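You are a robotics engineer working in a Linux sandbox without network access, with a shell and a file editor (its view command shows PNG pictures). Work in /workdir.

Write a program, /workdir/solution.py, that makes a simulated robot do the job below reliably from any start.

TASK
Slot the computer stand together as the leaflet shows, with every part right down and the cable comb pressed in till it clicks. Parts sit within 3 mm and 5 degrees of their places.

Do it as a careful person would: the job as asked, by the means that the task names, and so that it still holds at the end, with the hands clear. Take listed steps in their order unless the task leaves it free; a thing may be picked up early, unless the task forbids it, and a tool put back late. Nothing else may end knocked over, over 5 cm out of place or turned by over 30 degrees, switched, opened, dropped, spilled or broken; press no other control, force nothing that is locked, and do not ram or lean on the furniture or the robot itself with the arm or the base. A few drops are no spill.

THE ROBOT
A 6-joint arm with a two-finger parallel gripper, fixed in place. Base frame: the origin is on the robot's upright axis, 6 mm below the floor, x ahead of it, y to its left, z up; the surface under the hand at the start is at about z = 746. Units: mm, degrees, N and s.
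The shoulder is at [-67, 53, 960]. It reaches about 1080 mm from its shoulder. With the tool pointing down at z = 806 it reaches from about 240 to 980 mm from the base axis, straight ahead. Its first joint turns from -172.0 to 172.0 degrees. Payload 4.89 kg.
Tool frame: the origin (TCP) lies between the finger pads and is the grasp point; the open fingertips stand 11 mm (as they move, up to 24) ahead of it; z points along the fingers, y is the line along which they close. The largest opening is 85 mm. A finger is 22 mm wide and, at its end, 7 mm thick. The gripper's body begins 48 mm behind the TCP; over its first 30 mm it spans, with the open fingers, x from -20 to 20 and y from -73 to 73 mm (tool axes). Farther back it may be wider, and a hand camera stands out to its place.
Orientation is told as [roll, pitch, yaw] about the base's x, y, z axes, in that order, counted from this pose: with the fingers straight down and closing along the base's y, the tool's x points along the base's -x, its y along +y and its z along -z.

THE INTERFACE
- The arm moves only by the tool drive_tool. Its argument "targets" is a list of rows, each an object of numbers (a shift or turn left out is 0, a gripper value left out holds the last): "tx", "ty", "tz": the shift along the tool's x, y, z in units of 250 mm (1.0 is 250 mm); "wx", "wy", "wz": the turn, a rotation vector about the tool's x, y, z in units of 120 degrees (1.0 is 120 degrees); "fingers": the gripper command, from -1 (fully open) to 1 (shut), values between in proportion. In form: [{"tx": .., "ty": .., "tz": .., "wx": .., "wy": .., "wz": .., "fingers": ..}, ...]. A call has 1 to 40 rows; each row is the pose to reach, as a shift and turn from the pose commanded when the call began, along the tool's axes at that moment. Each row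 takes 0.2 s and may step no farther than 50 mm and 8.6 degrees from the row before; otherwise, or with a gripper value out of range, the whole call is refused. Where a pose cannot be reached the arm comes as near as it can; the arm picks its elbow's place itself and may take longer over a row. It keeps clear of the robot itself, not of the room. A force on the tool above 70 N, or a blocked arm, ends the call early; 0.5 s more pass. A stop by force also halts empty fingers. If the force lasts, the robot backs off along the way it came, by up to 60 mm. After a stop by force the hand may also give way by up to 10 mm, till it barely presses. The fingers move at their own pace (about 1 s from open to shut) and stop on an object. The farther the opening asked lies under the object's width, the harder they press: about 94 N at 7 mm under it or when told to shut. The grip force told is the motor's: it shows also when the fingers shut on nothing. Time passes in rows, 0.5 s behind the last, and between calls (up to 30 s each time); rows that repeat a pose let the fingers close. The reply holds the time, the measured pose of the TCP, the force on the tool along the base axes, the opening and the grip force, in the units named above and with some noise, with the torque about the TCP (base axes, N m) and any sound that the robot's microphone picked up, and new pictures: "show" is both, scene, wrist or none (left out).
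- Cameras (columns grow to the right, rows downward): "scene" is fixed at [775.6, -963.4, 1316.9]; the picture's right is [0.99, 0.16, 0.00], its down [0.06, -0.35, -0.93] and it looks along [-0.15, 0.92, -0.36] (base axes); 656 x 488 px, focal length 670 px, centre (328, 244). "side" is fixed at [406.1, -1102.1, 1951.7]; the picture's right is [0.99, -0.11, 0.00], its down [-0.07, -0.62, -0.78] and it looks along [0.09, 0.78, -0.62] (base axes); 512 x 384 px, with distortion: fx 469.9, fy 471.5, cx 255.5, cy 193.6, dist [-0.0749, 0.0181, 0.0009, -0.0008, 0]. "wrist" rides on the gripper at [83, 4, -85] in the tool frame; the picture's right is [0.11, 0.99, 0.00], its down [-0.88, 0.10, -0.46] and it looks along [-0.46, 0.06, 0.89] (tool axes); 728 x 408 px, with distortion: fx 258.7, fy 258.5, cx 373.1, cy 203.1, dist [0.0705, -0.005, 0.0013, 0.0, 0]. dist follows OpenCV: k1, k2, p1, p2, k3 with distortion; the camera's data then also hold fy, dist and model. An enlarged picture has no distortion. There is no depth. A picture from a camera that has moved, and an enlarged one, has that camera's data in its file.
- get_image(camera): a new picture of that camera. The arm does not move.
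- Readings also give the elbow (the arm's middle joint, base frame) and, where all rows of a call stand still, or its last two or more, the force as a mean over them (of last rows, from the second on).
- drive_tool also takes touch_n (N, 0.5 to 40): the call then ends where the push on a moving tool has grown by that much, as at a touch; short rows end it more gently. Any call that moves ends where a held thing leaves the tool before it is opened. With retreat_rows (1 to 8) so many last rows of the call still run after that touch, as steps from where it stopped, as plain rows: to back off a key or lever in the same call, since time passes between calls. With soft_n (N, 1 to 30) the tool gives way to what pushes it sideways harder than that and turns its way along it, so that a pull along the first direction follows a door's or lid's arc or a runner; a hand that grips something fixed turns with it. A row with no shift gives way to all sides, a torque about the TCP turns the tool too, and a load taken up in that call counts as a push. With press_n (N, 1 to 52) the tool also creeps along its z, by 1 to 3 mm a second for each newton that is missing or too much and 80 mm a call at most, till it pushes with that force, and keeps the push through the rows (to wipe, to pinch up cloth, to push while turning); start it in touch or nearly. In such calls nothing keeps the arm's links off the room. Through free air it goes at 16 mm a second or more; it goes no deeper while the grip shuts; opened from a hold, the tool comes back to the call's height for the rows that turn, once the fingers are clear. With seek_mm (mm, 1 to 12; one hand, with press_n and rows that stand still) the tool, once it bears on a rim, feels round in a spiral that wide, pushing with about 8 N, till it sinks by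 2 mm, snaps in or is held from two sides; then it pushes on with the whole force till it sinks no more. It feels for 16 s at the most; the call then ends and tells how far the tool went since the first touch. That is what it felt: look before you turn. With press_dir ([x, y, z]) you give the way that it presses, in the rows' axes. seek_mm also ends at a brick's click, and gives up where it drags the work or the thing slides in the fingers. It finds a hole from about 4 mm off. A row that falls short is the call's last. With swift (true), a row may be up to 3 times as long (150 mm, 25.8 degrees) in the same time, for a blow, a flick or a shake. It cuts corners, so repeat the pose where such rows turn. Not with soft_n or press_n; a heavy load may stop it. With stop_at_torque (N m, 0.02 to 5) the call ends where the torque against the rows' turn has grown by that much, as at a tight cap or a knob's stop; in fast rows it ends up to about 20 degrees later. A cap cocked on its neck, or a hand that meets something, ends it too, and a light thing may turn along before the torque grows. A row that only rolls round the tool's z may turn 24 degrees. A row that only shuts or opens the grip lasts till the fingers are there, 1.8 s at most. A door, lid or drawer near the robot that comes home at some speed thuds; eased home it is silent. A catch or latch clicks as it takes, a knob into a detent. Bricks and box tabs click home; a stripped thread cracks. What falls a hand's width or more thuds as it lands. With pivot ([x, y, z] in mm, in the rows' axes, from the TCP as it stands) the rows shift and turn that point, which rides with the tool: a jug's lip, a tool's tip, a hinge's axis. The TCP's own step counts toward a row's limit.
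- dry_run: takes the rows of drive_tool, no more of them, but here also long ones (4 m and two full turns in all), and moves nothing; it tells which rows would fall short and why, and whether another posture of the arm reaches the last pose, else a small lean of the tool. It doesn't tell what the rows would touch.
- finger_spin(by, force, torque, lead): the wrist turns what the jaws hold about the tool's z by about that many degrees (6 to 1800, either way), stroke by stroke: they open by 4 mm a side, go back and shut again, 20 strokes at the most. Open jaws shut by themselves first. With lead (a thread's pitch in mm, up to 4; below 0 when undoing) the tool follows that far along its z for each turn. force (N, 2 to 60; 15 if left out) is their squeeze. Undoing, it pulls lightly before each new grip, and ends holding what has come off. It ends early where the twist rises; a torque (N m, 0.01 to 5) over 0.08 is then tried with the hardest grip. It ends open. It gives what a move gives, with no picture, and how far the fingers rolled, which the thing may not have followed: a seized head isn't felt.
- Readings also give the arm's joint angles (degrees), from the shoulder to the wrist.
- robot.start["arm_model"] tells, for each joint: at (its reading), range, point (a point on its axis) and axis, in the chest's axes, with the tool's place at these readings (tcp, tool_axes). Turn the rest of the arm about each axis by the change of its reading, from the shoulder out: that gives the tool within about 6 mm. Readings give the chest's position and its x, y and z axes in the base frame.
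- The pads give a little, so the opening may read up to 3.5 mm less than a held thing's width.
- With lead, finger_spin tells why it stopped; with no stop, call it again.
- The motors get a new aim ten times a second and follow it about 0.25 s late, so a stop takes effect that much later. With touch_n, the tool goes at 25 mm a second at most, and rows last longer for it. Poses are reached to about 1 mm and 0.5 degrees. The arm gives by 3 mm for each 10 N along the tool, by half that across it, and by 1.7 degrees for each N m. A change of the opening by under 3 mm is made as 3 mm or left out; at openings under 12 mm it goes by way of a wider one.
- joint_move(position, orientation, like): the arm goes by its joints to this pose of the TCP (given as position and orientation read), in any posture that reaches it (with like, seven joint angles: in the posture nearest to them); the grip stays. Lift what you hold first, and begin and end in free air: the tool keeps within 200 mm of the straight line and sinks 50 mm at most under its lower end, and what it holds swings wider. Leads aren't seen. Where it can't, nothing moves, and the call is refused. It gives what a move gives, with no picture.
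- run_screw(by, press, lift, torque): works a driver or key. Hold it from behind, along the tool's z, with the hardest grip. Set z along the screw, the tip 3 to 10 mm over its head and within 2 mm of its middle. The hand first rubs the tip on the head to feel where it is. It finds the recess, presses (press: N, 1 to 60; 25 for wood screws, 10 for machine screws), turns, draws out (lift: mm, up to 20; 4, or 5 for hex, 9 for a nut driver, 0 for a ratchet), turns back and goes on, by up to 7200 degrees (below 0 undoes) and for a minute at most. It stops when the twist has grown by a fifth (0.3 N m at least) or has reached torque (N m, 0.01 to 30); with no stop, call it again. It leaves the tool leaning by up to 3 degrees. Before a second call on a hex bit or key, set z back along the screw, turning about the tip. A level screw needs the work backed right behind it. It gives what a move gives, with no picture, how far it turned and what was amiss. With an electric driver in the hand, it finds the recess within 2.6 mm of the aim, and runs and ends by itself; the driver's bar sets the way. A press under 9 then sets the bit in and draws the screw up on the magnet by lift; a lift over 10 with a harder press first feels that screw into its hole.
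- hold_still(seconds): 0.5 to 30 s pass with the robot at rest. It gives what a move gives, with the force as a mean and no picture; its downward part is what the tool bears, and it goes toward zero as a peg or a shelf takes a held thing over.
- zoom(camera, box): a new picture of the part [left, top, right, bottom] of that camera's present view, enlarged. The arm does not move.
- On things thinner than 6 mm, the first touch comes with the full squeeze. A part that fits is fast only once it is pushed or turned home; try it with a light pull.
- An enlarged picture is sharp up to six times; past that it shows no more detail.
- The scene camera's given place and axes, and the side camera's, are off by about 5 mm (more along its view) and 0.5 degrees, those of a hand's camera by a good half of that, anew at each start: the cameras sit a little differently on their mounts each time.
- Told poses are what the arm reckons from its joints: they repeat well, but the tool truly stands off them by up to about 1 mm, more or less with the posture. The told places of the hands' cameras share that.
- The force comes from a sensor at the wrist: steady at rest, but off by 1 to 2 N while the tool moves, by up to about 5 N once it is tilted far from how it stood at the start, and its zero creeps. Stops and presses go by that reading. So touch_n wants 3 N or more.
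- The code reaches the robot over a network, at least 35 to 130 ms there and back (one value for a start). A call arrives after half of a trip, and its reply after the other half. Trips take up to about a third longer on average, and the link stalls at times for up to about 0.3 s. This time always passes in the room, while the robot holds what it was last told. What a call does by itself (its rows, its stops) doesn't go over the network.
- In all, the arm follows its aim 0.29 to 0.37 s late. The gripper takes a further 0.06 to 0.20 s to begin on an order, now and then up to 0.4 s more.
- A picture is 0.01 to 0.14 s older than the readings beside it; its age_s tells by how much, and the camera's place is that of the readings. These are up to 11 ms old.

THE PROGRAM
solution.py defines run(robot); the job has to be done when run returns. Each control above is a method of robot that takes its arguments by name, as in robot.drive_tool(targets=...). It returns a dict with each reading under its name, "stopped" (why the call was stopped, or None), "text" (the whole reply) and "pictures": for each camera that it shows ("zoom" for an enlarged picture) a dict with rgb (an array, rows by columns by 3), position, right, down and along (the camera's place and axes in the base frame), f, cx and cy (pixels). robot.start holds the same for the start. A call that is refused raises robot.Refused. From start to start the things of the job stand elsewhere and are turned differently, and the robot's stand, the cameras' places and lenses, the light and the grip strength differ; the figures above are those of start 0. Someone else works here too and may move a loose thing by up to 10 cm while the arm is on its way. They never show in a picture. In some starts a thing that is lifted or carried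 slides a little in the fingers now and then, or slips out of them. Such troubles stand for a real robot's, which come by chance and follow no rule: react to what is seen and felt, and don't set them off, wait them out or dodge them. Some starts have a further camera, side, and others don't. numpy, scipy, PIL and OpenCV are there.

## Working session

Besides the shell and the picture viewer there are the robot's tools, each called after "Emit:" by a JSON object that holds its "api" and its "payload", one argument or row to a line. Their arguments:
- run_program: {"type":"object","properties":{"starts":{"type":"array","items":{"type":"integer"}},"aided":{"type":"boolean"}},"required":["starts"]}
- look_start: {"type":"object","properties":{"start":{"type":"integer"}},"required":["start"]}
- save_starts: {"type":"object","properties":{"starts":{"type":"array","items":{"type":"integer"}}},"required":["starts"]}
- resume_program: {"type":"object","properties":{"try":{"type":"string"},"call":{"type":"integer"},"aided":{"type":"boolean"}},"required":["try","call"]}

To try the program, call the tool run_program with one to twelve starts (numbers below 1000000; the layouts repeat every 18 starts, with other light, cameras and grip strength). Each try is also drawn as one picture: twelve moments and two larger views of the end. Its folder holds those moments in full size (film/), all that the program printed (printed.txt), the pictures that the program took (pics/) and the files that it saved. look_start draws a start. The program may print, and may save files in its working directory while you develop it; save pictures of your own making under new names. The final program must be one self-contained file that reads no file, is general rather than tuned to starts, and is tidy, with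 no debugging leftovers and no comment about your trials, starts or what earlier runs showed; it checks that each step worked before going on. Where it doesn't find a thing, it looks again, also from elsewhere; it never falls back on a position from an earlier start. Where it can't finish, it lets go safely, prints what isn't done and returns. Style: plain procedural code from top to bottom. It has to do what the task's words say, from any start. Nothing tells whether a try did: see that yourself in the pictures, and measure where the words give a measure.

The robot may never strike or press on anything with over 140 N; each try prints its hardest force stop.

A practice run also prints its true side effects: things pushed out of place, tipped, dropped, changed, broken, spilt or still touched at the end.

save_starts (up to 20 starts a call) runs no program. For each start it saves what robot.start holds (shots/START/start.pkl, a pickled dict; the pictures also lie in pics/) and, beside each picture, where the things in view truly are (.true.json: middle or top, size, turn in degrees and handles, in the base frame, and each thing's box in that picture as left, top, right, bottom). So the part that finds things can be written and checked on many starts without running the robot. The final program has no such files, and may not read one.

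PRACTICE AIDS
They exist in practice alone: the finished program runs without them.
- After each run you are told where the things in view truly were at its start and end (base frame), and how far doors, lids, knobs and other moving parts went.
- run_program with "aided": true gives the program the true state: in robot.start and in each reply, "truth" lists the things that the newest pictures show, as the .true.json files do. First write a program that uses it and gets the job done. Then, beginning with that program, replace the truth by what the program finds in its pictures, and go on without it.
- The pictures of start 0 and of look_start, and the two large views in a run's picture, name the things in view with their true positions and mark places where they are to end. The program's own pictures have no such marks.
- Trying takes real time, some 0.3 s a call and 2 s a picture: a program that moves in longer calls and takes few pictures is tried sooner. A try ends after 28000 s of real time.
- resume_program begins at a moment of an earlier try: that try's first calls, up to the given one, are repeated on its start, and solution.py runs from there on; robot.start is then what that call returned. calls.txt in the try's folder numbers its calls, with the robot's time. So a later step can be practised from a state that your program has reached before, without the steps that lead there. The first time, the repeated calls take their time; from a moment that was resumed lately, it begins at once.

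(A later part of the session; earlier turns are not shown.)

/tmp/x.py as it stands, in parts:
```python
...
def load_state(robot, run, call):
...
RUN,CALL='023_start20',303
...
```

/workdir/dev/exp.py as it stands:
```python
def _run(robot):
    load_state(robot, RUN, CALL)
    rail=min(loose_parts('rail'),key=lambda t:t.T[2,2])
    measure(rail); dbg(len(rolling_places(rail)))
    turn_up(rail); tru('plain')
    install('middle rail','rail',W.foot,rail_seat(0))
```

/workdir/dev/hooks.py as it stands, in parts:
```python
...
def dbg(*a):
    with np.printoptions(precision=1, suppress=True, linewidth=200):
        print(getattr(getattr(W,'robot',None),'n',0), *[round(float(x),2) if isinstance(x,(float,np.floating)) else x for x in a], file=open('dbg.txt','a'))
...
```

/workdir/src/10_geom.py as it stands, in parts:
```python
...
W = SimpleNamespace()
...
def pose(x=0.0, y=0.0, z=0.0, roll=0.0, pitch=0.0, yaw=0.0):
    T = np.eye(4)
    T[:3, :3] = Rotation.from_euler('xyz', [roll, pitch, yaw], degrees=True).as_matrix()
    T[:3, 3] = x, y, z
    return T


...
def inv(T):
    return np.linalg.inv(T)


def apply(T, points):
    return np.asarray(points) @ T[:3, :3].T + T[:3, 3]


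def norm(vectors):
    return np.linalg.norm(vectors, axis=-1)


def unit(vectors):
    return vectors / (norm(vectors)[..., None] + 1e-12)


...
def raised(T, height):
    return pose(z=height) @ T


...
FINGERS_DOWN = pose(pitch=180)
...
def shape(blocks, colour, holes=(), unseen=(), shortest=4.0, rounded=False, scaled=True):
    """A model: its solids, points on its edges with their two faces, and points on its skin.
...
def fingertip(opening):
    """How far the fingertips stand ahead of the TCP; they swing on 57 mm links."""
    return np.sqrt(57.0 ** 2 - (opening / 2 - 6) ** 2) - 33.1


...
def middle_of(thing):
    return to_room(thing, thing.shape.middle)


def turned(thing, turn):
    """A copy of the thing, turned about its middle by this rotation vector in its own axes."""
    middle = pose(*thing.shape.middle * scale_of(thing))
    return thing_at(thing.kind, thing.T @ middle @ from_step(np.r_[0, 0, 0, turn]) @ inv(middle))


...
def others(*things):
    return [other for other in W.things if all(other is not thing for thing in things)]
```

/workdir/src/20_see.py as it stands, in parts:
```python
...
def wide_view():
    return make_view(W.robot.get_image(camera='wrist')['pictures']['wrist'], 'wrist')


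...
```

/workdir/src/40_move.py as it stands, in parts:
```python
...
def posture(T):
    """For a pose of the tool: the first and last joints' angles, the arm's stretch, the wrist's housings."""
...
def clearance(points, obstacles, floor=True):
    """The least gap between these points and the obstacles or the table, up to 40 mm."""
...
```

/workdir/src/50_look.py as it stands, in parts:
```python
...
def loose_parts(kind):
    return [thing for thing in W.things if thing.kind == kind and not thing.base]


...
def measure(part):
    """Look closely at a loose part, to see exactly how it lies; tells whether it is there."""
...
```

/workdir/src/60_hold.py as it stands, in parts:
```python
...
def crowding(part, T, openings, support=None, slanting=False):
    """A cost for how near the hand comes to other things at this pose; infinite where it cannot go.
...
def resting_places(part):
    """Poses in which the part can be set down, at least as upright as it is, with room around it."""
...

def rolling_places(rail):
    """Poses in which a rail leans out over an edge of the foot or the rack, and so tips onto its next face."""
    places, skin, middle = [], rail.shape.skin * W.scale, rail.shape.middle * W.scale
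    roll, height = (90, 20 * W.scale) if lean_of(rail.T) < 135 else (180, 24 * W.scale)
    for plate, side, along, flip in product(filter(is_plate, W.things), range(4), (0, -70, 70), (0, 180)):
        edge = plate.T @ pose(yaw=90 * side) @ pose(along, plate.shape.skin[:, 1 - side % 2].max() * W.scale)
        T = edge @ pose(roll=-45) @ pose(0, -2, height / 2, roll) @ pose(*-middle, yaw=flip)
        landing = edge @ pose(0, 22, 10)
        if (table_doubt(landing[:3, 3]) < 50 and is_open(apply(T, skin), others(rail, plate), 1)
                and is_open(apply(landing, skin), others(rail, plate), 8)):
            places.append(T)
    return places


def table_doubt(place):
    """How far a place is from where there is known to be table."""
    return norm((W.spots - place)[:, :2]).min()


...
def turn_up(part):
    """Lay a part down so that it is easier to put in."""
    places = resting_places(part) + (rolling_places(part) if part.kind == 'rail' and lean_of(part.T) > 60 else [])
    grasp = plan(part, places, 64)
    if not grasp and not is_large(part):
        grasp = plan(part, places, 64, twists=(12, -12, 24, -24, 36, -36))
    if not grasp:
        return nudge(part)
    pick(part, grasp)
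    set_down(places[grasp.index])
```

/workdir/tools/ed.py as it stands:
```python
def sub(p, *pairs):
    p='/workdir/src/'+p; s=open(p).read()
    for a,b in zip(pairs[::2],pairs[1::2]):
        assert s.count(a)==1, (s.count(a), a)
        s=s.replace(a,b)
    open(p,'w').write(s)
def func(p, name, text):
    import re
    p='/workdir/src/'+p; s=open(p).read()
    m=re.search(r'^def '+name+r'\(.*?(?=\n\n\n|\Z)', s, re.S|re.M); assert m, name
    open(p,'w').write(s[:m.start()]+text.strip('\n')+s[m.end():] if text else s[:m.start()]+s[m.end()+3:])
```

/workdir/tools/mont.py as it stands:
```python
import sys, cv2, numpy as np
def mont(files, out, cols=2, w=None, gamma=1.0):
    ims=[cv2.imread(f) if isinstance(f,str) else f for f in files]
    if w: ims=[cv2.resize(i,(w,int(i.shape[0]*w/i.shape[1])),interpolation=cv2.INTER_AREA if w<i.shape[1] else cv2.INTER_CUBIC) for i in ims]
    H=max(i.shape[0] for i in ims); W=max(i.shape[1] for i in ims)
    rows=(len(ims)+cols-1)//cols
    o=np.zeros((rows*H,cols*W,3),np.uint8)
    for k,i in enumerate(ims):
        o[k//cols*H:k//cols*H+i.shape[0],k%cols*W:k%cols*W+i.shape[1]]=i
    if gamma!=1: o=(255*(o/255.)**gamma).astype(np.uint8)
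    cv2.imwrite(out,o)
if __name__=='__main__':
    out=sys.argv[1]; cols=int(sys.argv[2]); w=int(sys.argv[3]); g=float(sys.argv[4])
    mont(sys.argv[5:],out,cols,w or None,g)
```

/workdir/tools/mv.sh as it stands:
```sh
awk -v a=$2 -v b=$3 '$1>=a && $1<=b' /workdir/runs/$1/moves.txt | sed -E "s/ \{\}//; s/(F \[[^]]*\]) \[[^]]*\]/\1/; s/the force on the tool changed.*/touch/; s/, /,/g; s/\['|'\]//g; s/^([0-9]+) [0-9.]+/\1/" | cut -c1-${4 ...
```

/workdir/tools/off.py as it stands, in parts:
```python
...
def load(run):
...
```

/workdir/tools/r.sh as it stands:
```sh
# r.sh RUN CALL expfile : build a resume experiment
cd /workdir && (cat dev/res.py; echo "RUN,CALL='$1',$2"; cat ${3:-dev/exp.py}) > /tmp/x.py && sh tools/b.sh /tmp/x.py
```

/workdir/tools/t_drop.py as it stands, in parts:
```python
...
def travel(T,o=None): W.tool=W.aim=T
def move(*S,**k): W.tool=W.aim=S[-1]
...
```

```bash
cd /workdir && sed -i "s/lambda p:say(inv(W.grip)/lambda p,g:say(inv(W.grip)/" dev/hooks.py && sh tools/r.sh 023_start20 303 && grep -c "lambda p,g" solution.py
```

```text
1
```

Emit:
{"api": "resume_program", "payload": {
  "try": "023_start20",
  "call": 303,
  "aided": true
}}

```text
start 20: the program crashed; ended at 1064 s after 242 calls; force stops 1, the hardest at 70 N; side effects: none; picture: runs/034_start20/film.png
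truly, at the start (base frame, mm): stand foot middle [592.0, 427.0, 753.0], turned 138.0 degrees; side cheek middle [277.0, 668.0, 805.0], turned -43.0 degrees; side cheek middle [311.0, 636.0, 805.0], turned -43.0 degrees; slotted rail middle [790.0, 156.0, 764.0], turned -134.0 degrees; plain rail middle [686.0, 247.0, 764.0], turned 46.0 degrees; slotted rail middle [725.0, 206.0, 764.0], turned -143.0 degrees; front stop middle [418.0, 330.0, 764.0], turned 106.0 degrees; front stop middle [387.0, 566.0, 770.0], turned 137.0 degrees; rest pad middle [141.0, 647.0, 756.0], turned -146.0 degrees; rest pad middle [346.0, 604.0, 761.0], turned 137.0 degrees; cable comb middle [403.0, 419.0, 755.0], turned 98.0 degrees; cheek rack middle [335.0, 613.0, 753.0], turned -43.0 degrees
truly, at the end (base frame, mm): stand foot middle [539.0, 489.0, 760.0], turned 113.0 degrees; side cheek middle [505.0, 572.0, 817.0], turned 113.0 degrees; side cheek middle [574.0, 409.0, 809.0], turned 113.0 degrees; slotted rail middle [797.0, 149.0, 764.0], turned -133.0 degrees; plain rail middle [657.0, 343.0, 755.0], turned -133.0 degrees; slotted rail middle [733.0, 199.0, 764.0], turned -143.0 degrees; front stop middle [418.0, 330.0, 764.0], turned 106.0 degrees; front stop middle [384.0, 575.0, 770.0], turned 139.0 degrees; rest pad middle [141.0, 647.0, 756.0], turned -146.0 degrees; rest pad middle [341.0, 611.0, 761.0], turned 139.0 degrees; cable comb middle [569.0, 502.0, 770.0], turned -67.0 degrees; computer stand leaflet middle [735.0, 636.0, 878.0], turned -40.0 degrees; rail board middle [740.0, 206.0, 749.0], turned -41.0 degrees; cheek rack middle [331.0, 620.0, 753.0], turned -41.0 degrees
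Traceback (most recent call last):
  File "solution.py", line 1800, in run
    try: _run(spy)
         ~~~~^^^^^
  File "solution.py", line 1830, in _run
    install('middle rail','rail',W.foot,rail_seat(0))
    ~~~~~~~^^^^^^^^^^^^^^^^^^^^^^^^^^^^^^^^^^^^^^^^^^
  File "solution.py", line 1779, in g
    try: r=f(*a,**k)
           ~^^^^^^^^
  File "solution.py", line 1685, in install
    raise GiveUp(trouble)
<run_path>.GiveUp: there is no way to take hold of it
```

```bash
cd /workdir && d=$(ls -d runs/*_start20 | tail -1); echo $d; cat $d/dbg.txt | cut -c1-170
```

```text
runs/034_start20
6 measure rail(561,283,761 l90 s0.00 m0.78 h0.00 e0.78 true-0+0-1) -> True
6 20
6   plan rail(561,283,761 l90 s0.00 m0.78 h0.00 e0.78 true-0+0-1) -> grasp at <-42,18,-11.2> w22 o38 tw0 #43
9     still_there rail(561,282,761 l90 s0.00 m0.83 h0.00 e0.66 true+0+1-1) -> True
15     still_there rail(561,283,759 l90 s0.00 m0.81 h0.00 e0.72 true+0-1+1) -> True
20     measure_grip rail(633,293,797 l45 s0.00 m0.84 h0.00 e0.72 true+1-1+1) [-41.3  20.8 -11.1]
27   set_down <628,297,776.8>
27 turn_up rail(635,291,768 l45 s0.00 m0.84 h0.00 e0.72 true+8-8-9) 4s
28 [('plain r', [643.0, 283.0, 759.0], -131.0, 53)]
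34     measure rail(635,291,768 l45 s0.00 m0.84 h0.00 e0.72 true+8-8-9) -> False
34     lose rail(635,291,768 l45 s0.00 m0.84 h0.00 e0.72 true+8-8-9)
45       likeliest rail -> [rail(725,204,763 l1 s0.64 m0.65 h0.69 e0.69 true-0+1+1) rail(752,224,762 l2 s0.48 m0.50 h0.07 e0.25 true-27-19+2) rail(645,276,756 l6 s0.44 m0
51       measure rail(725,205,763 l0 s0.00 m0.93 h0.89 e0.80 true+0+0+1) -> True
51       likeliest rail -> [rail(647,281,750 l90 s0.44 m0.40 h0.21 e0.35 true-4+2+9) rail(667,299,762 l14 s0.45 m0.37 h0.22 e0.23 true-24-16-3)] 7s
57       measure rail(643,283,755 l66 s0.00 m0.70 h0.13 e0.54 true+0+0+4) -> True
63     measure rail(642,282,758 l54 s0.00 m0.89 h0.17 e0.83 true+1+1+1) -> True
63   plan rail(642,282,758 l54 s0.00 m0.89 h0.17 e0.83 true+1+1+1) -> grasp at <42,-0,21.0> w19 o27 tw0 #0
67     still_there rail(643,282,757 l54 s0.00 m0.86 h0.01 e0.88 true+0+1+2) -> True
73       !! close_on Setback the fingers did not close on it
82     measure rail(643,282,757 l54 s0.00 m0.86 h0.01 e0.88 true+5-4-2) -> False
82     lose rail(643,282,757 l54 s0.00 m0.86 h0.01 e0.88 true+5-4-2)
92       likeliest rail -> [rail(647,278,754 l91 s0.59 m0.67 h0.01 e0.63 true+1+0+1) rail(731,200,763 l2 s0.54 m0.61 h0.70 e0.62 true+1+0+1) rail(735,227,767 l94 s0.46 m0
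98       measure rail(647,277,755 l90 s0.00 m0.82 h0.00 e0.70 true+1+1+0) -> True
98       likeliest rail -> [rail(731,199,763 l2 s0.54 m0.65 h0.69 e0.67 true+1+1+1) rail(741,225,765 l30 s0.44 m0.41 h0.23 e0.34 true-9-25-1) rail(710,211,777 l27 s0.47 m
104       measure rail(744,209,763 l0 s0.00 m0.82 h0.25 e0.52 true-12-9+1) -> True
110     measure rail(648,278,754 l90 s0.00 m0.81 h0.00 e0.68 true+0-0+1) -> True
110   plan rail(648,278,754 l90 s0.00 m0.81 h0.00 e0.68 true+0-0+1)
110     plan rail(648,278,754 l90 s0.00 m0.81 h0.00 e0.68 true+0-0+1) -> grasp at <42,18,-11.2> w22 o38 tw0 #43
113       still_there rail(647,278,754 l90 s0.00 m0.87 h0.00 e0.70 true+1+0+1) -> True
118       still_there rail(648,277,754 l90 s0.00 m0.85 h0.00 e0.82 true+0+1+1) -> True
122       measure_grip rail(636,291,800 l45 s0.00 m0.88 h0.00 e0.82 true-0-0+0) [ 41.7  22.1 -11.4]
129     set_down <628,297,776.8>
129   turn_up rail(636,291,768 l45 s0.00 m0.88 h0.00 e0.82 true-3-1-13) 4s
135     measure rail(633,291,753 l90 s0.00 m0.86 h0.00 e0.74 true-0-1+2) -> True
135   plan rail(633,291,753 l90 s0.00 m0.86 h0.00 e0.74 true-0-1+2)
135     plan rail(633,291,753 l90 s0.00 m0.86 h0.00 e0.74 true-0-1+2) 21s
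135       !! nudge Setback there is no way to take hold of it
144     measure rail(633,290,755 l90 s0.00 m0.88 h0.00 e0.80 true+0+0+0) -> True
144   plan rail(633,290,755 l90 s0.00 m0.88 h0.00 e0.80 true+0+0+0)
144     plan rail(633,290,755 l90 s0.00 m0.88 h0.00 e0.80 true+0+0+0) -> grasp at <45,18,-11.2> w22 o38 tw0 #43
147       still_there rail(634,290,755 l90 s0.00 m0.09 h0.00 e0.04 true+23+53+0) -> False
147       !! pick Setback it has moved
156     measure rail(634,290,755 l90 s0.00 m0.09 h0.00 e0.04 true+23+53+0) -> False
156     lose rail(634,290,755 l90 s0.00 m0.09 h0.00 e0.04 true+23+53+0)
167       likeliest rail -> [rail(733,198,764 l3 s0.60 m0.66 h0.68 e0.68 true+0+1+0) rail(655,345,753 l179 s0.44 m0.44 h0.00 e0.40 true+2-2+2) rail(761,219,762 l4 s0.47 m
173       measure rail(720,189,763 l0 s0.00 m0.80 h0.20 e0.46 true+13+10+1) -> True
173       likeliest rail -> [rail(654,345,753 l2 s0.45 m0.59 h0.04 e0.59 true+3-2+2) rail(641,330,759 l89 s0.44 m0.27 h0.45 e0.25 true+16+13-4)] 7s
178       measure rail(650,348,755 l95 s0.00 m0.80 h0.00 e0.69 true+7-5-0) -> True
183     measure rail(649,345,758 l90 s0.00 m0.70 h0.00 e0.49 true+8-2-3) -> True
183   plan rail(649,345,758 l90 s0.00 m0.70 h0.00 e0.49 true+8-2-3)
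183     plan rail(649,345,758 l90 s0.00 m0.70 h0.00 e0.49 true+8-2-3) 13s
183       !! nudge Setback there is no way to take hold of it
191     measure rail(651,347,754 l90 s0.00 m0.75 h0.00 e0.51 true+6-4+1) -> True
191   plan rail(651,347,754 l90 s0.00 m0.75 h0.00 e0.51 true+6-4+1)
191     plan rail(651,347,754 l90 s0.00 m0.75 h0.00 e0.51 true+6-4+1) 13s
191       !! nudge Setback there is no way to take hold of it
199     measure rail(653,347,759 l6 s0.00 m0.88 h0.23 e0.89 true+4-4-4) -> True
199   plan rail(653,347,759 l6 s0.00 m0.88 h0.23 e0.89 true+4-4-4) 9s
199     plan rail(653,347,759 l6 s0.00 m0.88 h0.23 e0.89 true+4-4-4) 16s
199       !! nudge Setback there is no way to take hold of it
207     measure rail(651,347,755 l90 s0.00 m0.73 h0.00 e0.46 true+6-4+0) -> True
207   plan rail(651,347,755 l90 s0.00 m0.73 h0.00 e0.46 true+6-4+0)
207     plan rail(651,347,755 l90 s0.00 m0.73 h0.00 e0.46 true+6-4+0) 12s
207       !! nudge Setback there is no way to take hold of it
215     measure rail(651,347,755 l90 s0.00 m0.74 h0.00 e0.54 true+6-4+0) -> True
215   plan rail(651,347,755 l90 s0.00 m0.74 h0.00 e0.54 true+6-4+0)
215     plan rail(651,347,755 l90 s0.00 m0.74 h0.00 e0.54 true+6-4+0) 11s
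215       !! nudge Setback there is no way to take hold of it
223     measure rail(652,346,759 l9 s0.00 m0.86 h0.27 e0.80 true+5-3-4) -> True
223   plan rail(652,346,759 l9 s0.00 m0.86 h0.27 e0.80 true+5-3-4) 9s
223     plan rail(652,346,759 l9 s0.00 m0.86 h0.27 e0.80 true+5-3-4) 14s
223       !! nudge Setback there is no way to take hold of it
231     measure rail(651,348,754 l90 s0.00 m0.77 h0.00 e0.55 true+6-5+1) -> True
231   plan rail(651,348,754 l90 s0.00 m0.77 h0.00 e0.55 true+6-5+1)
231     plan rail(651,348,754 l90 s0.00 m0.77 h0.00 e0.55 true+6-5+1) 12s
231       !! nudge Setback there is no way to take hold of it
239     measure rail(651,347,755 l90 s0.00 m0.78 h0.00 e0.52 true+6-4+0) -> True
239   plan rail(651,347,755 l90 s0.00 m0.78 h0.00 e0.52 true+6-4+0)
239     plan rail(651,347,755 l90 s0.00 m0.78 h0.00 e0.52 true+6-4+0) 12s
239       !! nudge Setback there is no way to take hold of it
242   !! install GiveUp there is no way to take hold of it
242 Traceback (most recent call last):
  File "solution.py", line 1800, in run
    try: _run(spy)
         ~~~~^^^^^
  File "solution.py", line 1830, in _run
    install('middle rail','rail',W.foot,rail_seat(0))
    ~~~~~~~^^^^^^^^^^^^^^^^^^^^^^^^^^^^^^^^^^^^^^^^^^
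  File "solution.py", line 1779, in g
    try: r=f(*a,**k)
           ~^^^^^^^^
  File "solution.py", line 1685, in install
    raise GiveUp(trouble)
<run_path>.GiveUp: there is no way to take hold of it

242 real 501.7 robot 266.23 cpu 236.29 pics 109 clock 1063.7
```

```bash
cd /workdir && sh tools/mv.sh 034_start20 21 27 140; sh tools/mv.sh 034_start20 64 76 140; sh tools/mv.sh 034_start20 123 150 170
```

```text
21 set_down 3 [672.9,312.6,795.6] [-44.8,0.6,-132.6] F [0.1,1.5,0.5] w 22.3 35.8 j7 127.4 []
22 set_down 18 {'touch_n': 4} [673.8,312.2,782.8] [-44.8,1.1,-132.8] F [0.2,1.1,0.8] w 22.3 35.5 j7 127.2 ["stopped in row 12: touch
23 set_down 1 [672.8,312.2,783.0] [-45.2,0.5,-133.0] F [-0.9,2.6,2.7] w 28.1 0.1 j7 127.5 []
24 set_down 6 [685.9,300.3,800.1] [-45.2,0.4,-133.0] F [-0.4,1.3,0.8] w 28.4 0.0 j7 126.6 []
25 let_go 1 [685.9,300.3,800.1] [-45.2,0.4,-133.0] F [-0.6,1.4,0.8] w 38.3 0.1 j7 126.6 []
26 let_go 2 [685.8,300.3,815.5] [-45.1,0.5,-133.0] F [0.1,1.9,0.1] w 38.3 0.1 j7 126.6 []
27 let_go 3 [685.7,300.5,860.8] [-45.1,0.4,-133.0] F [-0.1,1.8,0.2] w 38.3 0.0 j7 126.6 []
64 pick 20 [595.2,267.6,901.7] [-53.7,0.1,49.0] F [0.8,0.0,3.1] w 26.5 0.0 j7 -28.0 []
65 pick 5 [595.6,267.7,821.9] [-53.7,0.1,49.0] F [1.1,-0.3,3.4] w 26.5 0.0 j7 -28.1 []
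68 close_on 3 [595.9,266.6,806.5] [-53.9,-0.3,49.1] F [1.1,-0.4,3.4] w 26.5 0.1 j7 -28.2 []
69 close_on 9 {'touch_n': 5} [595.9,266.5,776.4] [-53.9,-0.3,49.0] F [0.9,-0.1,3.6] w 26.5 0.0 j7 -28.2 []
70 close_on 1 [595.9,266.5,776.3] [-53.9,-0.3,49.0] F [1.2,-0.3,3.4] w 26.5 0.1 j7 -28.2 []
71 close_on 1 [595.7,266.7,776.5] [-53.9,-0.3,49.1] F [0.3,0.1,4.3] w 0.0 26.4 j7 -28.2 []
72 close_on 1 [595.7,266.7,776.5] [-53.9,-0.3,49.1] F [1.3,-0.3,3.6] w 26.8 0.2 j7 -28.2 []
73 close_on 1 [595.7,266.7,776.5] [-53.9,-0.3,49.1] F [1.0,-0.4,3.6] w 26.8 0.0 j7 -28.2 []
74 let_go 1 [595.7,266.7,776.5] [-53.9,-0.3,49.1] F [0.9,-0.3,3.5] w 26.8 0.0 j7 -28.2 []
75 let_go 2 [595.6,266.9,791.3] [-53.9,-0.3,49.1] F [1.2,-0.1,3.1] w 26.8 0.0 j7 -28.2 []
76 let_go 3 [595.6,266.7,836.0] [-53.9,-0.3,49.1] F [1.4,-0.3,2.9] w 26.8 0.1 j7 -28.2 []
123 set_down 3 [618.3,249.8,796.1] [45.1,-0.3,47.5] F [-0.4,2.0,0.5] w 22.3 35.4 j7 -57.3 []
124 set_down 18 {'touch_n': 4} [619.0,249.5,783.5] [45.0,-0.3,47.5] F [0.5,1.6,0.5] w 22.3 35.9 j7 -57.3 ["stopped in row 12: touch
125 set_down 1 [618.6,250.5,783.7] [45.0,-0.3,47.5] F [-0.2,1.7,0.9] w 28.4 0.0 j7 -57.2 []
126 set_down 5 [619.9,247.6,783.2] [44.2,0.0,47.5] F [-0.1,2.0,0.7] w 31.7 0.0 j7 -56.8 stops so far: 1,the hardest at 70 N','stopped in row 2: the force on the tool pass
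127 let_go 1 [620.0,247.3,783.7] [44.4,0.0,47.6] F [-1.0,2.3,3.9] w 38.3 0.1 j7 -56.9 stops so far: 1,the hardest at 70 N
128 let_go 2 [620.0,247.5,797.9] [44.4,0.0,47.6] F [-0.2,1.4,0.5] w 38.3 0.0 j7 -56.9 stops so far: 1,the hardest at 70 N
129 let_go 3 [620.1,247.4,843.3] [44.4,0.0,47.6] F [-0.3,1.7,0.7] w 38.3 0.1 j7 -56.9 stops so far: 1,the hardest at 70 N
130 measure 16 [634.2,372.9,914.2] [0.4,-0.1,47.7] F [-0.5,0.6,0.7] w 50.4 0.2 j7 -26.1 stops so far: 1,the hardest at 70 N
133 measure 10 [708.6,305.3,913.6] [0.1,0.0,47.7] F [-0.5,0.9,0.5] w 50.4 0.0 j7 -33.2 stops so far: 1,the hardest at 70 N
136 let_go 1 [708.6,305.3,913.6] [0.1,0.0,47.7] F [-0.3,0.6,0.7] w 50.4 0.1 j7 -33.2 stops so far: 1,the hardest at 70 N
137 let_go 2 [708.7,305.4,928.7] [0.1,0.0,47.7] F [-0.2,0.9,0.5] w 50.4 0.1 j7 -33.2 stops so far: 1,the hardest at 70 N
138 let_go 3 [708.6,305.5,973.8] [0.1,0.0,47.7] F [-0.1,0.6,0.6] w 50.4 0.0 j7 -33.2 stops so far: 1,the hardest at 70 N
139 measure 11 [631.9,372.1,898.9] [0.1,0.0,47.7] F [-0.1,0.7,1.2] w 50.4 0.1 j7 -26.0 stops so far: 1,the hardest at 70 N
142 measure 10 [705.6,305.4,898.4] [0.1,0.0,47.7] F [-0.5,0.9,0.7] w 50.4 0.1 j7 -33.2 stops so far: 1,the hardest at 70 N
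145 pick 13 [602.2,256.3,817.4] [0.0,-10.0,47.3] F [0.6,0.3,1.0] w 38.3 0.0 j7 -37.0 stops so far: 1,the hardest at 70 N
148 let_go 1 [602.2,256.4,817.6] [0.0,-10.0,47.3] F [0.4,0.1,1.0] w 38.3 0.1 j7 -37.0 stops so far: 1,the hardest at 70 N
149 let_go 2 [602.3,256.3,832.6] [-0.1,-10.0,47.3] F [0.4,-0.3,0.5] w 38.3 0.0 j7 -37.0 stops so far: 1,the hardest at 70 N
150 let_go 3 [602.0,256.3,878.0] [0.0,-10.0,47.3] F [0.0,0.8,0.4] w 38.3 0.0 j7 -37.0 stops so far: 1,the hardest at 70 N
```

View /workdir/runs/034_start20/film.png

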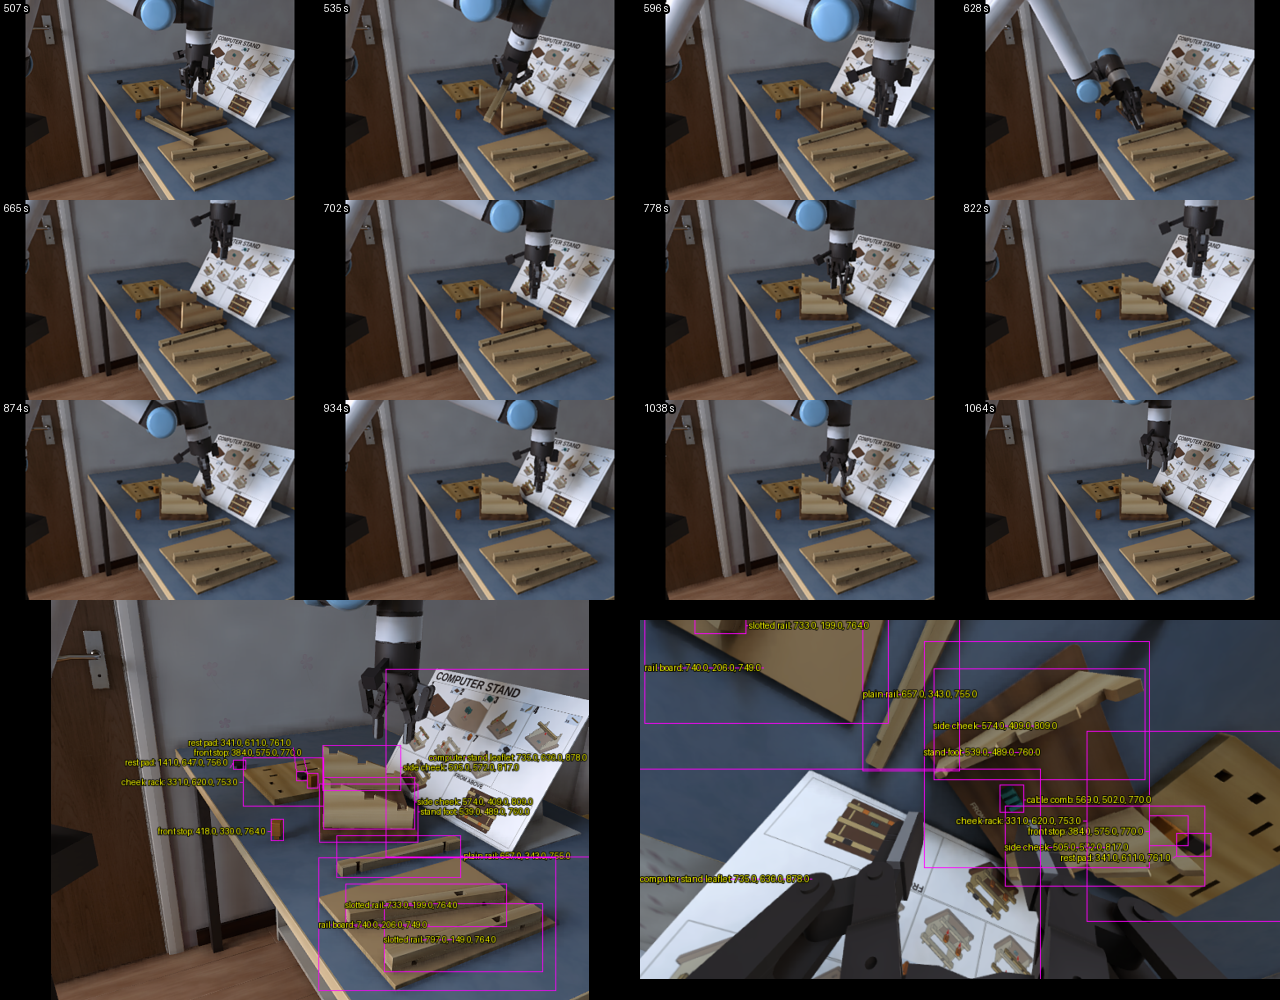

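```bash
cd /workdir && cat > tools/tl.py <<'E'
import sys,pickle,numpy as np
f=open('/workdir/runs/'+sys.argv[1]+'/log.pkl','rb'); pickle.load(f); last={}
while True:
    try: e=pickle.load(f)
    except EOFError: break
    for t in e['truth'] or []:
        if any(k in t['name'] for k in sys.argv[2:]):
            L=last.setdefault(t['name'],[]); c=np.array(t['centre'])
            if not any(np.linalg.norm(c-x)<2.5 for x in L[-3:]): L.append(c); print(e['n'],e['tag'][-30:],t['name'],t['centre'],t['yaw'],t['tilt'])
E
python3 tools/tl.py 034_start20 foot plain board; python3 - <<'E'
import pickle,json,glob,numpy as np
for k in range(18):
    T={}
    for f in glob.glob(f'/workdir/shots/{k}/pics/*.true.json'):
        d=json.load(open(f)); d=d if isinstance(d,list) else d.get('things',d)
        for t in d: T[t['name']]=t
    b,f,r=T['rail board'],T['stand foot'],T['cheek rack']
    c=np.array(f['centre']); u=c[:2]/np.linalg.norm(c[:2]); v=np.array([-u[1],u[0]]); a=np.degrees(np.arctan2(u[1],u[0]))
    g=lambda t:(np.round([(np.array(t['centre'])-c)[:2]@u,(np.array(t['centre'])-c)[:2]@v]).tolist(),round((t['yaw']-a+45)%90-45))
    print(k,'foot',f['size'],g(f)[1],'board',b['size'],g(b),'rack',g(r))
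E
```

```text
2 measure stand foot [591.0, 426.0, 753.0] 138.0 0
2 measure plain rail [561.0, 283.0, 760.0] -25.0 89
2 measure rail board [732.0, 213.0, 749.0] -41.0 0
19 turn_up/set_down/measure_grip plain rail [634.0, 292.0, 798.0] -131.0 45
28  plain rail [643.0, 283.0, 759.0] -131.0 53
78 install/fetch/measure plain rail [648.0, 278.0, 755.0] -131.0 90
78 install/fetch/measure rail board [739.0, 207.0, 749.0] -41.0 0
122 /turn_up/set_down/measure_grip plain rail [636.0, 291.0, 800.0] -132.0 45
131 install/fetch/measure stand foot [539.0, 489.0, 760.0] 113.0 3
131 install/fetch/measure plain rail [633.0, 290.0, 755.0] -133.0 90
146 stall/turn_up/pick/still_there plain rail [657.0, 343.0, 755.0] -133.0 90Traceback (most recent call last):
  File "<stdin>", line 7, in <module>
KeyError: 'rail board'
```

```bash
cd /workdir && cat > /tmp/e.py <<'E'
exec(open('tools/ed.py').read())
func('60_hold.py','rolling_places','''
def way_to_roll(rail, T):
    """For a rail at this pose: where the shut fingertips bear on it to roll it toward upright, the way that
    they drag it, and its pose after that; or None."""
    best, least = None, np.inf
    for roll, side, x, flip in product((90, 180, 270), (0, 180), (0, 25, -25), (0, 180)):
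        width, height = W.scale * np.array((24, 20) if roll % 180 else (20, 24))
        edge = T @ pose(*rail.shape.middle * W.scale, roll=roll) @ pose(yaw=side) @ pose(x, width / 2, -height / 2)
        after = edge @ pose(roll=-90) @ inv(edge) @ T
        if lean_of(edge) > 9 or lean_of(after) > lean_of(T) - 70 or table_doubt(after[:3, 3]) > 60:
            continue
        start, end = (edge @ pose(0, y, height + fingertip(0), yaw=flip) @ FINGERS_DOWN for y in (12 - width, 20))
        room = clearance(apply(raised(after, 4), rail.shape.skin * W.scale), others(rail), floor=False)
        cost = crowding(rail, start, [0]) + crowding(rail, end, [0]) if room > 2 else np.inf
        cost += abs(posture(start).last) / 200 + abs(x) / 30
        if cost < least:
            least, best = cost, (start, edge[:3, 1], after)
    return best


def roll_over(rail, start, way, after):
    """Drag the rail's top along under a light, even push, till it has tipped onto its next face."""
    travel(raised(start, 25), 0)
    move(raised(start, -7), stride=2, touch_n=4)
    move(raised(W.aim, -2))
    for rise in np.linspace(2, -2, 11):
        move(pose(*2.7 * way) @ raised(W.aim, rise + ((W.force - W.tare)[2] - 8) / 4))
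        DBG()
    move(pose(*15 * way) @ raised(W.aim, 30), stride=6)
    rail.T = after
''')
sub('60_hold.py','''    places = resting_places(part) + (rolling_places(part) if part.kind == 'rail' and lean_of(part.T) > 60 else [])
''','''    roll = part.kind == 'rail' and way_to_roll(part, part.T)
    if roll:
        return roll_over(part, *roll)
    places = resting_places(part)
    if part.kind == 'rail':
        places = [T for T in places if lean_of(T) < 1 or way_to_roll(part, raised(T, -3))] or places
''')
E
python3 /tmp/e.py; cat > dev/exp.py <<'E'
TR=[]
def DBG(): F=W.force-W.tare; TR.append('%.1f/%.0f/%.0f'%(W.tool[2,3]-W.table,F[2],F@WAY[0]))
WAY=[0]
def rolls(rail,n):
    global lean_of
    d=unit(middle_of(rail)-W.foot.T[:3,3])
    for k in range(n):
        if not measure(rail):
            wide_view(); c=min([np.array(t['centre']) for t in W.robot.truth if 'd rail' in t['name'] or 'plain' in t['name']],key=lambda c:norm(c-middle_of(rail)))
            rail.T=pose(*(c-middle_of(rail)))@rail.T
            if not measure(rail): break
        if k==4: d=-d
        L0=lean_of; m0=middle_of(rail); T=rail.T
        if lean_of(T)<20: T=turned(rail,(180,0,0)).T
        def fake(T):
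            import inspect; fr=inspect.currentframe().f_back
            if T is fr.f_locals.get('edge'): return L0(T)
            return -1000*np.sign(np.round((apply(T,rail.shape.middle*W.scale)-m0)@d/3))
        lean_of=fake; W.spots=np.array([m0])
        r=way_to_roll(rail,T)
        if not r: dbg('no way'); d=-d; r=way_to_roll(rail,T)
        lean_of=L0
        if not r: break
        WAY[0]=d=r[1]; TR.clear(); roll_over(rail,r[0],r[1],r[2]@inv(T)@rail.T); dbg(*TR)
    measure(rail)
def _run(robot):
    load_state(robot, RUN, CALL)
    rolls(min(loose_parts('rail'),key=lambda t:t.T[2,2]),5)
E
sh tools/r.sh 023_start20 303
```

```text
(no output)
```

Emit:
{"api": "resume_program", "payload": {
  "try": "023_start20",
  "call": 303,
  "aided": true
}}

```text
start 20: the program ran to its end; ended at 558 s after 40 calls; force stops 0; side effects: none; picture: runs/035_start20/film.png
truly, at the start (base frame, mm): stand foot middle [592.0, 427.0, 753.0], turned 138.0 degrees; side cheek middle [277.0, 668.0, 805.0], turned -43.0 degrees; side cheek middle [311.0, 636.0, 805.0], turned -43.0 degrees; slotted rail middle [790.0, 156.0, 764.0], turned -134.0 degrees; plain rail middle [686.0, 247.0, 764.0], turned 46.0 degrees; slotted rail middle [725.0, 206.0, 764.0], turned -143.0 degrees; front stop middle [418.0, 330.0, 764.0], turned 106.0 degrees; front stop middle [387.0, 566.0, 770.0], turned 137.0 degrees; rest pad middle [141.0, 647.0, 756.0], turned -146.0 degrees; rest pad middle [346.0, 604.0, 761.0], turned 137.0 degrees; cable comb middle [403.0, 419.0, 755.0], turned 98.0 degrees; cheek rack middle [335.0, 613.0, 753.0], turned -43.0 degrees
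truly, at the end (base frame, mm): stand foot middle [591.0, 426.0, 753.0], turned 138.0 degrees; side cheek middle [525.0, 486.0, 806.0], turned 138.0 degrees; side cheek middle [658.0, 366.0, 806.0], turned 138.0 degrees; slotted rail middle [790.0, 156.0, 764.0], turned -133.0 degrees; plain rail middle [550.0, 260.0, 759.0], turned -7.0 degrees; slotted rail middle [725.0, 205.0, 764.0], turned -143.0 degrees; front stop middle [418.0, 330.0, 764.0], turned 106.0 degrees; front stop middle [387.0, 566.0, 770.0], turned 137.0 degrees; rest pad middle [141.0, 647.0, 756.0], turned -146.0 degrees; rest pad middle [346.0, 604.0, 761.0], turned 137.0 degrees; cable comb middle [613.0, 450.0, 764.0], turned -42.0 degrees; rail board middle [732.0, 213.0, 749.0], turned -41.0 degrees; computer stand leaflet middle [735.0, 636.0, 878.0], turned -40.0 degrees
```

```bash
cd /workdir && d=$(ls -d runs/*_start20 | tail -1); echo $d; cat $d/dbg.txt | cut -c1-170
```

```text
runs/035_start20
6 measure rail(561,283,760 l90 s0.00 m0.78 h0.00 e0.76 true-0+0-0) -> True
21 roll_over rail(552,264,762 l179 s0.00 m0.78 h0.00 e0.76 true-2-4-3)
21 47.2/3/-1 47.0/4/-2 47.3/0/-0 47.0/4/-2 47.2/4/-1 47.2/6/-2 47.0/8/-3 46.9/10/-3 47.0/11/-3 46.9/13/-2 46.8/16/-3
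27 measure rail(552,264,762 l179 s0.00 m0.78 h0.00 e0.76 true-2-4-3) -> False
34 measure rail(550,260,759 l179 s0.00 m0.78 h0.00 e0.76 true-0+0+0) -> False
40 measure rail(550,260,759 l179 s0.00 m0.78 h0.00 e0.76 true-0+0+0) -> False
40 real 40.32 robot 35.08 cpu 5.73 pics 17 clock 557.3
```

```bash
cd /workdir && python3 - <<'E'
import pickle,json,glob,numpy as np
for k in range(18):
    T={};R={}
    for f in glob.glob(f'/workdir/shots/{k}/pics/*.true.json'):
        d=json.load(open(f)); d=d if isinstance(d,list) else d.get('things',d)
        for t in d:
            T[t['name']]=t
            if t['name'].endswith('rail'): R[tuple(t['centre'])]=t
    if 'rail board' not in T: continue
    b,f=T['rail board'],T['stand foot']
    c=np.array(f['centre']); u=c[:2]/np.linalg.norm(c[:2]); v=np.array([-u[1],u[0]]); a=np.degrees(np.arctan2(u[1],u[0]))
    y=np.radians(b['yaw']); M=np.array([[np.cos(y),np.sin(y)],[-np.sin(y),np.cos(y)]])
    print(k,f['size'][0],b['size'],round((b['yaw']-a+90)%180-90),[((M@(np.array(r['centre'])-b['centre'])[:2]).round().tolist(),round((r['yaw']-b['yaw'])%180-90)) for r in R.values()])
E
cat tools/off.py tools/t_stock.py; ls runs | tr '\n' ' '
```

```text
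3 248.0 [226.0, 281.0, 9.0] -84 [([-5.0, 9.0], -8), ([-61.0, -9.0], -9), ([74.0, -9.0], -5)]
10 266.0 [224.0, 314.0, 9.0] 73 [([49.0, 23.0], -3), ([7.0, 7.0], -6), ([-80.0, -16.0], 3)]
11 246.0 [198.0, 304.0, 9.0] -64 [([73.0, 8.0], 0), ([1.0, -14.0], -2), ([-77.0, 2.0], -4)]
import sys,glob,pickle,types,time
sys.path.insert(0,'/workdir/tools')
from mont import mont
exec(''.join(open(f).read() for f in sorted(glob.glob('/workdir/src/*.py')))+open('/workdir/dev/hooks.py').read())
np.set_printoptions(precision=2,suppress=True,linewidth=200)
def dbg(*a): print(*[round(float(x),2) if isinstance(x,(float,np.floating)) else x for x in a])
def load(run):
    f=open(run+'/log.pkl','rb'); D=pickle.load(f)
    if 'log' not in D:
        D=dict(start=D,log=[])
        try:
            while True: D['log'].append(pickle.load(f))
        except Exception: pass
    begin(types.SimpleNamespace(start=D['start']))
    for k in [k for k in SHAPES if k.startswith('hand')]: del SHAPES[k]
    return D['log']
def V(e):
    W.tool,W.opening=e['tool'],e['opening']
    return make_view(dict(e['pic'],rgb=cv2.imdecode(e['pic']['rgb'],1)),e['camera'])
def restore(e):
    s=e['state']; W.scale,W.table,W.camera_error,W.grip=s['scale'],s['table'],dict(s['err']),s['grip']; W.things=[thing_at(k,T) for k,T,f in s['things']]
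    W.foot=next((t for t in W.things if t.kind=='foot'),None); W.tool,W.opening=e['tool'],e['opening']
    W.zone=s.get('zone')
    if 'aim' in s:
        W.aim,W.spots,W.sounds=s['aim'],s['spots'],s['sounds']; W.held=None if s['held'] is None else W.things[s['held']]
        for t,(k,T,f) in zip(W.things,s['things']): vars(t).update(f); t.base=None if f['base'] is None else W.things[f['base']]
def alltruth(L):
    seen={}
    for e in L:
        for t in e['truth'] or []:
            if not any(u['name']==t['name'] and norm(np.subtract(u['centre'],t['centre']))<10 for u in seen.values()): seen[len(seen)]=t
    f=[t for t in seen.values() if t['name']=='stand foot'][0]
    W.scale=f['size'][0]/250; W.table=f['foot_top_z'][0]
    return true_things(seen.values())
def draw(view,things,g=0.7,hand=False,offs=None):
    im=(255*(view.rgb[...,::-1]/max(np.percentile(view.rgb,99),60)).clip(0,1)**g).astype(np.uint8).copy()
    for t in things:
        sh=edges_in_sight(t,eye_of(view)[:3,3],[o for o in things if o is not t]+[view.hand])
        px,_,ok=project(view,to_room(t,t.shape.points[sh]))
        for p in px[ok]: cv2.circle(im,tuple((p*16).astype(int)),14,(0,0,255),-1,cv2.LINE_AA,4)
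    if hand:
        px,_,ok=project(view,to_room(view.hand,view.hand.shape.skin))
        for p in px[ok]: cv2.circle(im,tuple((p*16).astype(int)),14,(0,255,0),-1,cv2.LINE_AA,4)
    return im
exec(open('/workdir/tools/off.py').read())
import os
for run in sys.argv[1:]:
    L=load(run); T=alltruth([e for e in L if e['n']<=next(u['n'] for u in L if u['tag'].startswith('install'))])
    S=[e for e in L if e['tag'].startswith('take_stock')]; views=[V(e) for e in S]; restore(S[-1]); out=os.path.basename(run)[4:]
    for thing in others(W.foot):
        thing.T[2, 3] = W.table; fit(thing, views, level_freedom(thing, rise=0), 12)
    for kind in KIT:
        G=search(kind, views, W.foot.T[:3,3], 700, KIT[kind]+3, False)
        if SHAPES[kind].colour=='wood': best_fit(G, views, 6, rise=0.3, tip=0)
        if kind=='rack':
            c=np.mean([middle_of(t) for t in T if t.kind=='cheek'],0); true=lambda g: g is max([g for g in G if norm((middle_of(g)-c)[:2])<90],key=lambda g:g.score,default=None)
        else: true=lambda g: any(t.kind==kind and norm(middle_of(t)-middle_of(g))<11 for t in T)
        f=lambda g: f'{g.score*100:.0f}'+(f'/{g.match*100:.0f}/{g.ends*100:.0f}/{g.evidence:.0f}' if g.match else '')
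        good=[g for g in G if true(g)]; bad=[g for g in G if not true(g)]
        out+=f' |{kind[:2]} '+('MISS ' if len(good)<KIT[kind] else '')+' '.join(f(g) for g in good[-1:])+' x '+' '.join(f(g)+f'@{norm((middle_of(g)-W.foot.T[:3,3])[:2]):.0f}' for g in bad[:1])
        W.things+=good
    print(out,flush=True)
002_start0 004_start14 005_start18 006_start18 007_start18 008_start19 009_start0 009_start14 010_start1 010_start3 011_start10 011_start12 011_start13 011_start15 011_start17 011_start2 011_start4 011_start5 011_start6 011_start7 011_start8 011_start9 012_start12 013_start12 014_start12 015_start12 016_start12 017_start12 018_start12 019_start12 020_start0 020_start12 020_start14 021_start1 021_start11 021_start12 021_start14 021_start17 021_start2 021_start6 021_start9 022_start10 022_start13 022_start15 022_start3 022_start4 022_start5 022_start7 022_start8 023_start10 023_start16 023_start20 023_start3 023_start4 023_start7 024_start20 025_start20 026_start20 027_start20 028_start20 029_start20 030_start20 031_start20 032_start20 033_start20 034_start20 035_start20 
```

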